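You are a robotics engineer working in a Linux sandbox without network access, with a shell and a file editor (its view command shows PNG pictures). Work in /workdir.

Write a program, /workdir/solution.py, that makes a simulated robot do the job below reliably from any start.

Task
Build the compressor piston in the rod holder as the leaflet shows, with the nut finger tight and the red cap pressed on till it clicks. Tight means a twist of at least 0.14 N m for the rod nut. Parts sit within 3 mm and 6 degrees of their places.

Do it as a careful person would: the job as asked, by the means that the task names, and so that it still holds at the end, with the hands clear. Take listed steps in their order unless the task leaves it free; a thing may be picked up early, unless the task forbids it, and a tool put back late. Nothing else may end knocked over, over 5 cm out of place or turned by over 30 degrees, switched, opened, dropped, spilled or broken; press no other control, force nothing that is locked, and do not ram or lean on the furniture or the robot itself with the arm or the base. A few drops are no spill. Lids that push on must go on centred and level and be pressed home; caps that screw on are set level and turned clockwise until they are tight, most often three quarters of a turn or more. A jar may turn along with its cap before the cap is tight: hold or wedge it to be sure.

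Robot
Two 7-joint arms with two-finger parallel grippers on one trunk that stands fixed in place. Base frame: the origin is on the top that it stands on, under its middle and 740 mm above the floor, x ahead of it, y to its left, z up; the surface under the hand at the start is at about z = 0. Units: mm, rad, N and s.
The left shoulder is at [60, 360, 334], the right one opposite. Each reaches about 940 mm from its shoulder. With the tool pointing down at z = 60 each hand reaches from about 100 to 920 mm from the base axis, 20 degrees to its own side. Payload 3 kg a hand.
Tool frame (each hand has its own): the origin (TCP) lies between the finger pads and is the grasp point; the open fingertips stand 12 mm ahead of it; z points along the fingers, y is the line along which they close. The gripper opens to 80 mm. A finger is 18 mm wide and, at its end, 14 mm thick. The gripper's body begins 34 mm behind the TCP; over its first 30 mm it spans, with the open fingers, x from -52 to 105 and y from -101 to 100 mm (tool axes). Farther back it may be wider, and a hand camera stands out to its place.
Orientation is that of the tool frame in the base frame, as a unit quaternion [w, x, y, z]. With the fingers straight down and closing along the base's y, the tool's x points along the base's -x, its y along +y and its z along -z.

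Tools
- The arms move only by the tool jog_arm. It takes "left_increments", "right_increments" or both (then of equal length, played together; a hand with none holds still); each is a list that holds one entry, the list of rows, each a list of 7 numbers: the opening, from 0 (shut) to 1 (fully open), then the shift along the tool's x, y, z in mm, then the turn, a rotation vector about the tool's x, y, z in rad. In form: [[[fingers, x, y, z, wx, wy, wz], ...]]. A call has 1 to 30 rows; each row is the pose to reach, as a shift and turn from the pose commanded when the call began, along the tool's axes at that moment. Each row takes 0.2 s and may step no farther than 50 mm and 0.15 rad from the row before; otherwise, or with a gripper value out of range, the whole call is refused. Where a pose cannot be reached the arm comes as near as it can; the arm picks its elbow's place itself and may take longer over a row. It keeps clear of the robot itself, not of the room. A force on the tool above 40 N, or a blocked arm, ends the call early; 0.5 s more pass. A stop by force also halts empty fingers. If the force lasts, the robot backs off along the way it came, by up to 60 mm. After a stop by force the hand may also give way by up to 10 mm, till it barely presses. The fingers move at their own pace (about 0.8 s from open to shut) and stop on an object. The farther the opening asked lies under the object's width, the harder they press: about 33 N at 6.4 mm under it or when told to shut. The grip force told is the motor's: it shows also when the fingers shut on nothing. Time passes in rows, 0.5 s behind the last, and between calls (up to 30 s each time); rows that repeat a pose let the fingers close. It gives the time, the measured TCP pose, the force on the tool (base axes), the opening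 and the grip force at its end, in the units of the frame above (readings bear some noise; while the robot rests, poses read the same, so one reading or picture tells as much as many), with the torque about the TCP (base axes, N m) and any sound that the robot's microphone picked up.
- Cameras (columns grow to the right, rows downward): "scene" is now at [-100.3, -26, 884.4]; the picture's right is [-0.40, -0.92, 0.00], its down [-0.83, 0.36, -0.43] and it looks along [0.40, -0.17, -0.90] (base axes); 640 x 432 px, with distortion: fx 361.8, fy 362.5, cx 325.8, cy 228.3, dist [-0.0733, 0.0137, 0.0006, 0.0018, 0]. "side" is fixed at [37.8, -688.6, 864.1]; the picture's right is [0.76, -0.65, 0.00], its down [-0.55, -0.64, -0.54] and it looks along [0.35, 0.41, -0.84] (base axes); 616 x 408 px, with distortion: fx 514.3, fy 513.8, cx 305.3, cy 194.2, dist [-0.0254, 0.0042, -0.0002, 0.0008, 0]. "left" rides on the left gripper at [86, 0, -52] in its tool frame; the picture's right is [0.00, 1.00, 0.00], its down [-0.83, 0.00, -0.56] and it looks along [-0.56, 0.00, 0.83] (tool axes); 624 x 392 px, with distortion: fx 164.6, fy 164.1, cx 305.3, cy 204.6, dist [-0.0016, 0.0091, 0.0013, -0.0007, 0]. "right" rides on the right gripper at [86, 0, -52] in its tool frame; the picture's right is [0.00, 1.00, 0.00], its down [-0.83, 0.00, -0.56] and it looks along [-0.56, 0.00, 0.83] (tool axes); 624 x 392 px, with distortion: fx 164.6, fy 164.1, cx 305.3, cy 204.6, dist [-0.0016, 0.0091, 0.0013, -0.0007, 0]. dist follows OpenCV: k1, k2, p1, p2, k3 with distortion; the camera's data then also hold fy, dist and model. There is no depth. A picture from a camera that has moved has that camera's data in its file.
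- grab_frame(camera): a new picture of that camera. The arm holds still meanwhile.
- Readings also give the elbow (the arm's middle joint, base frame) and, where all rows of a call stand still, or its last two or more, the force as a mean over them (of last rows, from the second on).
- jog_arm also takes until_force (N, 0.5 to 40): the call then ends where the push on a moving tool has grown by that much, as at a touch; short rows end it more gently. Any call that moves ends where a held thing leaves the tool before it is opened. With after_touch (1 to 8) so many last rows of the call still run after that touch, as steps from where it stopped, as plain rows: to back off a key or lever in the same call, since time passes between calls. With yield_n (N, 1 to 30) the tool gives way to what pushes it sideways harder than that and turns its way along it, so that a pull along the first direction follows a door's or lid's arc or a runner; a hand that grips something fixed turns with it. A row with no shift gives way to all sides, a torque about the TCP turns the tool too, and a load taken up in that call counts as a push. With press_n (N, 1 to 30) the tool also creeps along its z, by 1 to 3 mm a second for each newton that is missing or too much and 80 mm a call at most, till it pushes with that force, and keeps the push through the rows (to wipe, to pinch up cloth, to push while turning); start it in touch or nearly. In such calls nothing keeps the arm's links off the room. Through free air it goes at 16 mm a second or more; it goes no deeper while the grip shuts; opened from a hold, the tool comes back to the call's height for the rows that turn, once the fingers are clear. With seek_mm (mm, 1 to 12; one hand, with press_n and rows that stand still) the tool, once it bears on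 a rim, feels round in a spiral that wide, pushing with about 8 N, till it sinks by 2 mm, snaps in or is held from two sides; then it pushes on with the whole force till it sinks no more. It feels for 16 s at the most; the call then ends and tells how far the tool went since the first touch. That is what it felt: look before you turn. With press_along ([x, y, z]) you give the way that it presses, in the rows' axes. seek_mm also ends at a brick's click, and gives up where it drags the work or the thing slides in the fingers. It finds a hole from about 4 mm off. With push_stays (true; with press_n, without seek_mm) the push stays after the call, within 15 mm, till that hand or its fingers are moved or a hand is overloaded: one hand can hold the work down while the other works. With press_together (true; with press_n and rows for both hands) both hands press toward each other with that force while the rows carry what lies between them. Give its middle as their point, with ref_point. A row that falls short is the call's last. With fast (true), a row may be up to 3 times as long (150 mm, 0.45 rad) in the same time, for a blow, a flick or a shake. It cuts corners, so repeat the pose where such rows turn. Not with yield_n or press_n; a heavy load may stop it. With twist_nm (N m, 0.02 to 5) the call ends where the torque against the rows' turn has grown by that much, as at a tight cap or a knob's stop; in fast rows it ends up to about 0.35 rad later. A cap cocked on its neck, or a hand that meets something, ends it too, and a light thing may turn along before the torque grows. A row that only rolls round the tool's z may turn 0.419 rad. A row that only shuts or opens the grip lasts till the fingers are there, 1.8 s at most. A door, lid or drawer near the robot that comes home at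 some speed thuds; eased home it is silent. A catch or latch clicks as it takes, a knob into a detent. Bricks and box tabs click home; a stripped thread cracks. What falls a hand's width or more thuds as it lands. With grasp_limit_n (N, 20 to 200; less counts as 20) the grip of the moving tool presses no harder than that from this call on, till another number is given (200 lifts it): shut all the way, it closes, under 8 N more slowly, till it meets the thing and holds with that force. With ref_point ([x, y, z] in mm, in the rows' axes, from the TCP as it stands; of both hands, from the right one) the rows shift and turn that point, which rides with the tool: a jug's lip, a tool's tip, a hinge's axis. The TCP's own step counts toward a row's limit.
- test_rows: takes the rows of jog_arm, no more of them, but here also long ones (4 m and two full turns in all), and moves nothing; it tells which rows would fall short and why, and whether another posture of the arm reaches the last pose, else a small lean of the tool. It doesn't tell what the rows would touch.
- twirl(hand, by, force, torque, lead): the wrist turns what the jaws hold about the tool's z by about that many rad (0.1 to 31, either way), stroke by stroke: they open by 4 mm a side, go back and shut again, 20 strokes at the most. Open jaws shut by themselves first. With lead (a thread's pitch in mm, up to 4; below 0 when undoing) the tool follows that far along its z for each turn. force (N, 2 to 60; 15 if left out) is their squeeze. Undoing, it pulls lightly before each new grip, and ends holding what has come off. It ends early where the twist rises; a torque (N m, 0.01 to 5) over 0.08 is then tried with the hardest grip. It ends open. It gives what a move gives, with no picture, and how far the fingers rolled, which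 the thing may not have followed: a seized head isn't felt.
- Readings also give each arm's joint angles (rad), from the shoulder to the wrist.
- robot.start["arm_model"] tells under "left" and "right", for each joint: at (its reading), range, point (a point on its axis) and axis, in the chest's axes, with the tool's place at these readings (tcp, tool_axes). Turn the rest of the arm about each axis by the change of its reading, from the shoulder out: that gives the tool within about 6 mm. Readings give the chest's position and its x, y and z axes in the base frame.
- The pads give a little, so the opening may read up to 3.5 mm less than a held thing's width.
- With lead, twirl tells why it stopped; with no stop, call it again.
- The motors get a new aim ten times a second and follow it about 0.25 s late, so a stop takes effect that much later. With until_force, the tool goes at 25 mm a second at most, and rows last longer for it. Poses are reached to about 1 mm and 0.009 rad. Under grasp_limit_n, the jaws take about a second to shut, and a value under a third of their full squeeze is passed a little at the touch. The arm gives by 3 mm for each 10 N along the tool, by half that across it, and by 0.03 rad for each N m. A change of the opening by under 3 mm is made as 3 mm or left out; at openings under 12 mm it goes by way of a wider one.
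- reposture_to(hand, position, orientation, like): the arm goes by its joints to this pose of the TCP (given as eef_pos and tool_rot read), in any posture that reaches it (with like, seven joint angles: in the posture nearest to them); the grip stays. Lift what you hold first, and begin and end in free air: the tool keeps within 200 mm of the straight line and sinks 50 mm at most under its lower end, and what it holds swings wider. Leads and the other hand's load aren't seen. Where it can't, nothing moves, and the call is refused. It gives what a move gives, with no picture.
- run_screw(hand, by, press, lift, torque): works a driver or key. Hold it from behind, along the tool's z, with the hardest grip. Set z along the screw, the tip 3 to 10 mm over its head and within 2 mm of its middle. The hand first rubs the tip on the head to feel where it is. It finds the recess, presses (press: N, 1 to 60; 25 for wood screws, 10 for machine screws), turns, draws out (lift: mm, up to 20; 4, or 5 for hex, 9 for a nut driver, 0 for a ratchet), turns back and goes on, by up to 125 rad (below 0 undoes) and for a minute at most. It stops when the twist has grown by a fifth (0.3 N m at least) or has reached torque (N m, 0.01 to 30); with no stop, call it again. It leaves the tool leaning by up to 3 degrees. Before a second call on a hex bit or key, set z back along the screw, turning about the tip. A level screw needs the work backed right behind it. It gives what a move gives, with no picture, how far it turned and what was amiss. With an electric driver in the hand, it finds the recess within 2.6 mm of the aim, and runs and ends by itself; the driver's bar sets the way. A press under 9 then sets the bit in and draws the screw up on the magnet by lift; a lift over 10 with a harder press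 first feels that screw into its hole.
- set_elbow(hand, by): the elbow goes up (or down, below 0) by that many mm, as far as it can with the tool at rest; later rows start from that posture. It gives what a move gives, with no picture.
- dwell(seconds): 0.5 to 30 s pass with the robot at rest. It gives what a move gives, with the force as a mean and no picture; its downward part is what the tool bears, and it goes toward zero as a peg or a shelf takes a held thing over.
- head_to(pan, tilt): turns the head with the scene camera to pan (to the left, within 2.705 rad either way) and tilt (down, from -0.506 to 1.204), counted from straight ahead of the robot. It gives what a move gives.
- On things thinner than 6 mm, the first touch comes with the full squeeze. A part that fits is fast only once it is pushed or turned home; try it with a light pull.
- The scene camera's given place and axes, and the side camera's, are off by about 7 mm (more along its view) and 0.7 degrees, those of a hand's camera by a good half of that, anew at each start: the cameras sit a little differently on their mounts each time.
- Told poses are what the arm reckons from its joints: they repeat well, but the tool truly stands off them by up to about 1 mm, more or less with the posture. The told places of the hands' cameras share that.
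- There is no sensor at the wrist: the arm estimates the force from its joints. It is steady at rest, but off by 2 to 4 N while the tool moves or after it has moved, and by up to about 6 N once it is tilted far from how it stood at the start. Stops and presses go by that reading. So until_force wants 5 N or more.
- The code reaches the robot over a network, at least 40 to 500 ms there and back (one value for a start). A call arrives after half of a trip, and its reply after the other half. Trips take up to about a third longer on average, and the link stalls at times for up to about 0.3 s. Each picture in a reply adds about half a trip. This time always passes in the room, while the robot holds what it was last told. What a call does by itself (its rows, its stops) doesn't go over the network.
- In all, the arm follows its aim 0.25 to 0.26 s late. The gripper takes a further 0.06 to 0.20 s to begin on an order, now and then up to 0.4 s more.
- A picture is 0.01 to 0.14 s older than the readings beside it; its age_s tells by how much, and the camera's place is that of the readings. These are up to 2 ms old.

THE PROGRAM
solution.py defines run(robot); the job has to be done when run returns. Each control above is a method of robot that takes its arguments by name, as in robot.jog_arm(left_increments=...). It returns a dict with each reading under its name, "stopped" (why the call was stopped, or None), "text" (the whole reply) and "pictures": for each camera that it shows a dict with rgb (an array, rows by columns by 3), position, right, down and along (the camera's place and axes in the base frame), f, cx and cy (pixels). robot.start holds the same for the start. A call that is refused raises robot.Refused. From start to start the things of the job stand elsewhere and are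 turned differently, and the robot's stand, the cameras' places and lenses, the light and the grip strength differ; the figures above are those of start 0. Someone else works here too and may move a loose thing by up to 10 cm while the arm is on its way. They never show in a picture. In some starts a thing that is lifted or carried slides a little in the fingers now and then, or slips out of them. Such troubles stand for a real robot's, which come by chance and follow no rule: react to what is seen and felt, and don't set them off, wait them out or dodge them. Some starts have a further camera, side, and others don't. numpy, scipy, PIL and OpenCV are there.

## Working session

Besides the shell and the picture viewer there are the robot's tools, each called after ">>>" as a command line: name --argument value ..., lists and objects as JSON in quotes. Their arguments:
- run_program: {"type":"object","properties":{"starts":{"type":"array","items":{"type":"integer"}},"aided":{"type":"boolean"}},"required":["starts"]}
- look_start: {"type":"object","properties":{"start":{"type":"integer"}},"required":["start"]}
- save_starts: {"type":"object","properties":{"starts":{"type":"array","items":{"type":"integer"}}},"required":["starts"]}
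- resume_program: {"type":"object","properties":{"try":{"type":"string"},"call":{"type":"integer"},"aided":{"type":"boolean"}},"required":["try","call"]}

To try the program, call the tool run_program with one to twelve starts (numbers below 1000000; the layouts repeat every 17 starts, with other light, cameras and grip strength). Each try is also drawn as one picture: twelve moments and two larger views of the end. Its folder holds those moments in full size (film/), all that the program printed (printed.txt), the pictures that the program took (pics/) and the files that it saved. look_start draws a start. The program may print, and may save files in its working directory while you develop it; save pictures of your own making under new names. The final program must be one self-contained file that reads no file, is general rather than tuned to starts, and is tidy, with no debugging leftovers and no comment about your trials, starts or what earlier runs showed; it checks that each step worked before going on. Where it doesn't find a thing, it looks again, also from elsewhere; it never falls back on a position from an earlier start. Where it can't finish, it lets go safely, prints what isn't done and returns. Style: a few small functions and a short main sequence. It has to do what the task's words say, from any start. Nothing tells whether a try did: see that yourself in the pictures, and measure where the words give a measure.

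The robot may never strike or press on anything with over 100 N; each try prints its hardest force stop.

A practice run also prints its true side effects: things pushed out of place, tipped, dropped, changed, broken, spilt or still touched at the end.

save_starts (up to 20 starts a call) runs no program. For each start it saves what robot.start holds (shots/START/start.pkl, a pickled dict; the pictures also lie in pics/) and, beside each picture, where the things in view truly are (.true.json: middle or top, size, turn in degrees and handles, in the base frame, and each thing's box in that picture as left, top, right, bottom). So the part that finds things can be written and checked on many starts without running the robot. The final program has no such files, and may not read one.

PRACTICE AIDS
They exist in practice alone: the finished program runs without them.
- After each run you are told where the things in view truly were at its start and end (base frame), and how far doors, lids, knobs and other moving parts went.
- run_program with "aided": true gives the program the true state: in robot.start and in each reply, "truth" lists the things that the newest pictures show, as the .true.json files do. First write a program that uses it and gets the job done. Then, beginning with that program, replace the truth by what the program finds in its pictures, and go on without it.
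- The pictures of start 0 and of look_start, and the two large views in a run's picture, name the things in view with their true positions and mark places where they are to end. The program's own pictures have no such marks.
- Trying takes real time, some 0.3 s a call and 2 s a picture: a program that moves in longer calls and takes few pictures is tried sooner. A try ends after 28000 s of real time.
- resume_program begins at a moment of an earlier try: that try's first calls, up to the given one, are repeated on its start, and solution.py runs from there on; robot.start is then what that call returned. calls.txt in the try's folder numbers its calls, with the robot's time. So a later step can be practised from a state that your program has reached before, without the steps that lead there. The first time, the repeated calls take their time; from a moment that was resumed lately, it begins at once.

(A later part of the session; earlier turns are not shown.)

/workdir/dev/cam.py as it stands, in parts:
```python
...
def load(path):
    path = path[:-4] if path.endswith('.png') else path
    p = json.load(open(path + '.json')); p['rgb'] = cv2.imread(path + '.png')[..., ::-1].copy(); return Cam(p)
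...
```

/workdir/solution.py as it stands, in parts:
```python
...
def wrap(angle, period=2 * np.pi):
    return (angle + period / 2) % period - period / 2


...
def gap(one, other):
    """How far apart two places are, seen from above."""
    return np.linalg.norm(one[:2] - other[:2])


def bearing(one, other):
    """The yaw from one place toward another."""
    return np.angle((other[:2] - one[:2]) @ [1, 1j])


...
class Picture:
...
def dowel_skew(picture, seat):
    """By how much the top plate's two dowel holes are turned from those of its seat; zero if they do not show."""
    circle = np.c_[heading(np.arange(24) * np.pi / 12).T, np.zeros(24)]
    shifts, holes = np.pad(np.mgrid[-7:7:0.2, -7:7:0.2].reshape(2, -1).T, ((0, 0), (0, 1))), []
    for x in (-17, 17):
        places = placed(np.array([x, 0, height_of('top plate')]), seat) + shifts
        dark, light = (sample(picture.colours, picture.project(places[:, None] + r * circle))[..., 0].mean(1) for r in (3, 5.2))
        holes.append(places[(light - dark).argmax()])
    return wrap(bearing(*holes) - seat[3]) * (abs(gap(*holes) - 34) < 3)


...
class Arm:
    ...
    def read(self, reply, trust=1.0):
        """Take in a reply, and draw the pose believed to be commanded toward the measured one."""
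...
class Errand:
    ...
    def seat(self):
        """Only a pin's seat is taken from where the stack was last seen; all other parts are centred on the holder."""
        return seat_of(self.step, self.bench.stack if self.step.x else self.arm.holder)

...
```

View /workdir/v/end72b.png

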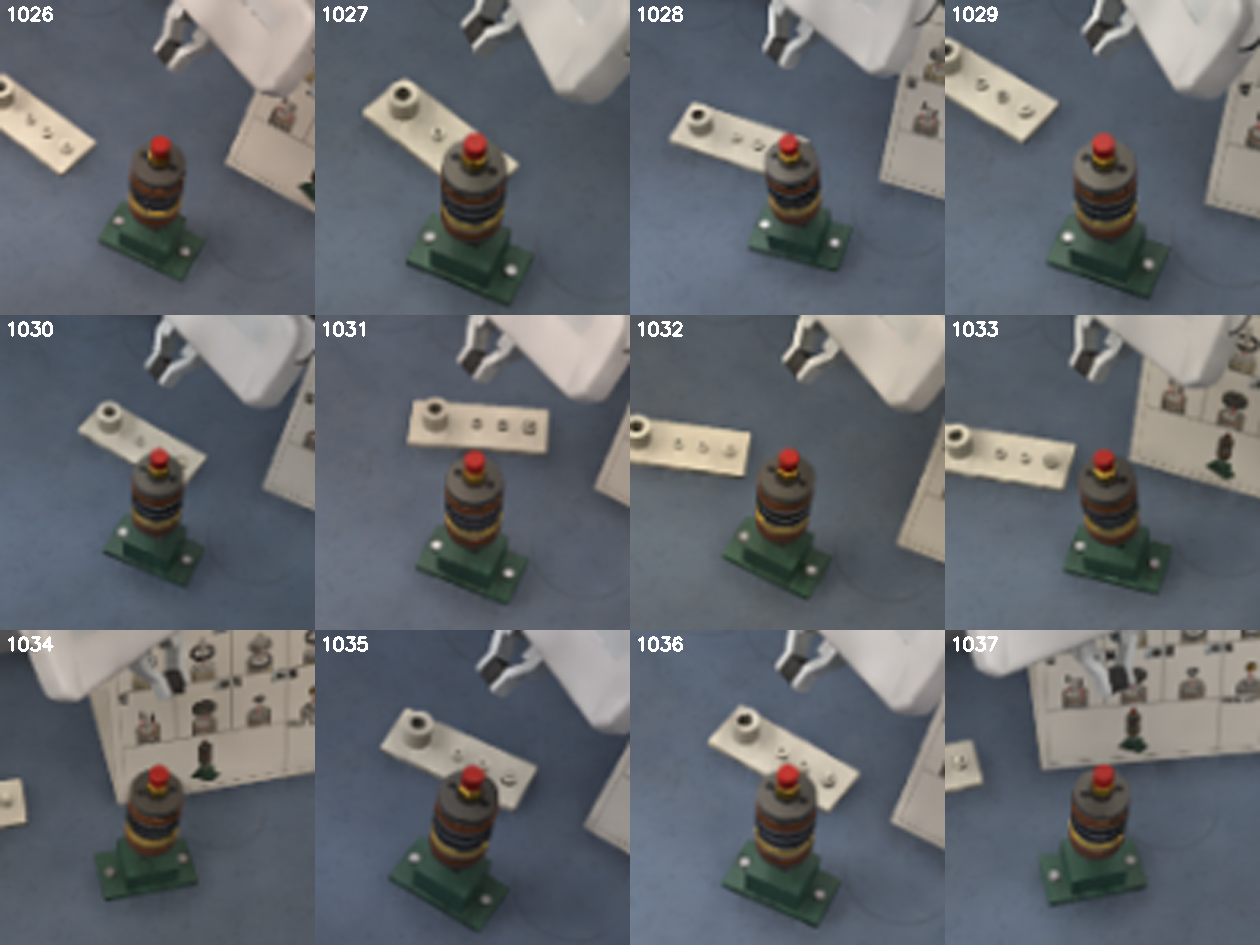

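```bash
cd /workdir; cat > /tmp/m.py <<'E'
import glob,json,re,numpy as np,cv2
from PIL import Image
src=open('/workdir/solution.py').read()
for w in (7,12):
  exec(src.replace('np.mgrid[-7:7:0.2, -7:7:0.2]','np.mgrid[-%d:%d:0.2, -%d:%d:0.2]'%((w,)*4)).replace("    return wrap(bearing(*holes) - seat[3])","    print('   holes', np.round(np.array(holes)[:,:2]-seat[:2],1).tolist(), round(gap(*holes),1), end=' ')\n    return wrap(bearing(*holes) - seat[3])"))
  for n in (526,537,562):
    j='/workdir/runs/072_start1030/pics/%d_left.json'%n; D=json.load(open(j)); D['rgb']=np.array(Image.open(j[:-5]+'.png').convert('RGB'))
    print(w,n,np.round(np.degrees(dowel_skew(Picture(D,np.zeros(6)),np.array([360,220,157,-np.pi/2,0]))),1))
E
python /tmp/m.py; cmp solution.py dev/old/v45_solution.py && cmp solution.py runs/072_start1030/solution.py && echo same
```

```text
   holes [[-0.4, 21.2], [-3.0, -10.2]] 31.5 7 526 -4.7
   holes [[-2.0, 22.0], [-1.6, -10.2]] 32.2 7 537 0.7
   holes [[5.6, 10.0], [2.6, -22.6]] 32.7 7 562 -5.3
   holes [[-0.4, 21.2], [-3.2, -7.8]] 29.1 12 526 -0.0
   holes [[-2.0, 22.0], [-2.0, -8.4]] 30.4 12 537 0.0
   holes [[1.6, 7.2], [2.6, -22.6]] 29.8 12 562 0.0
same
```

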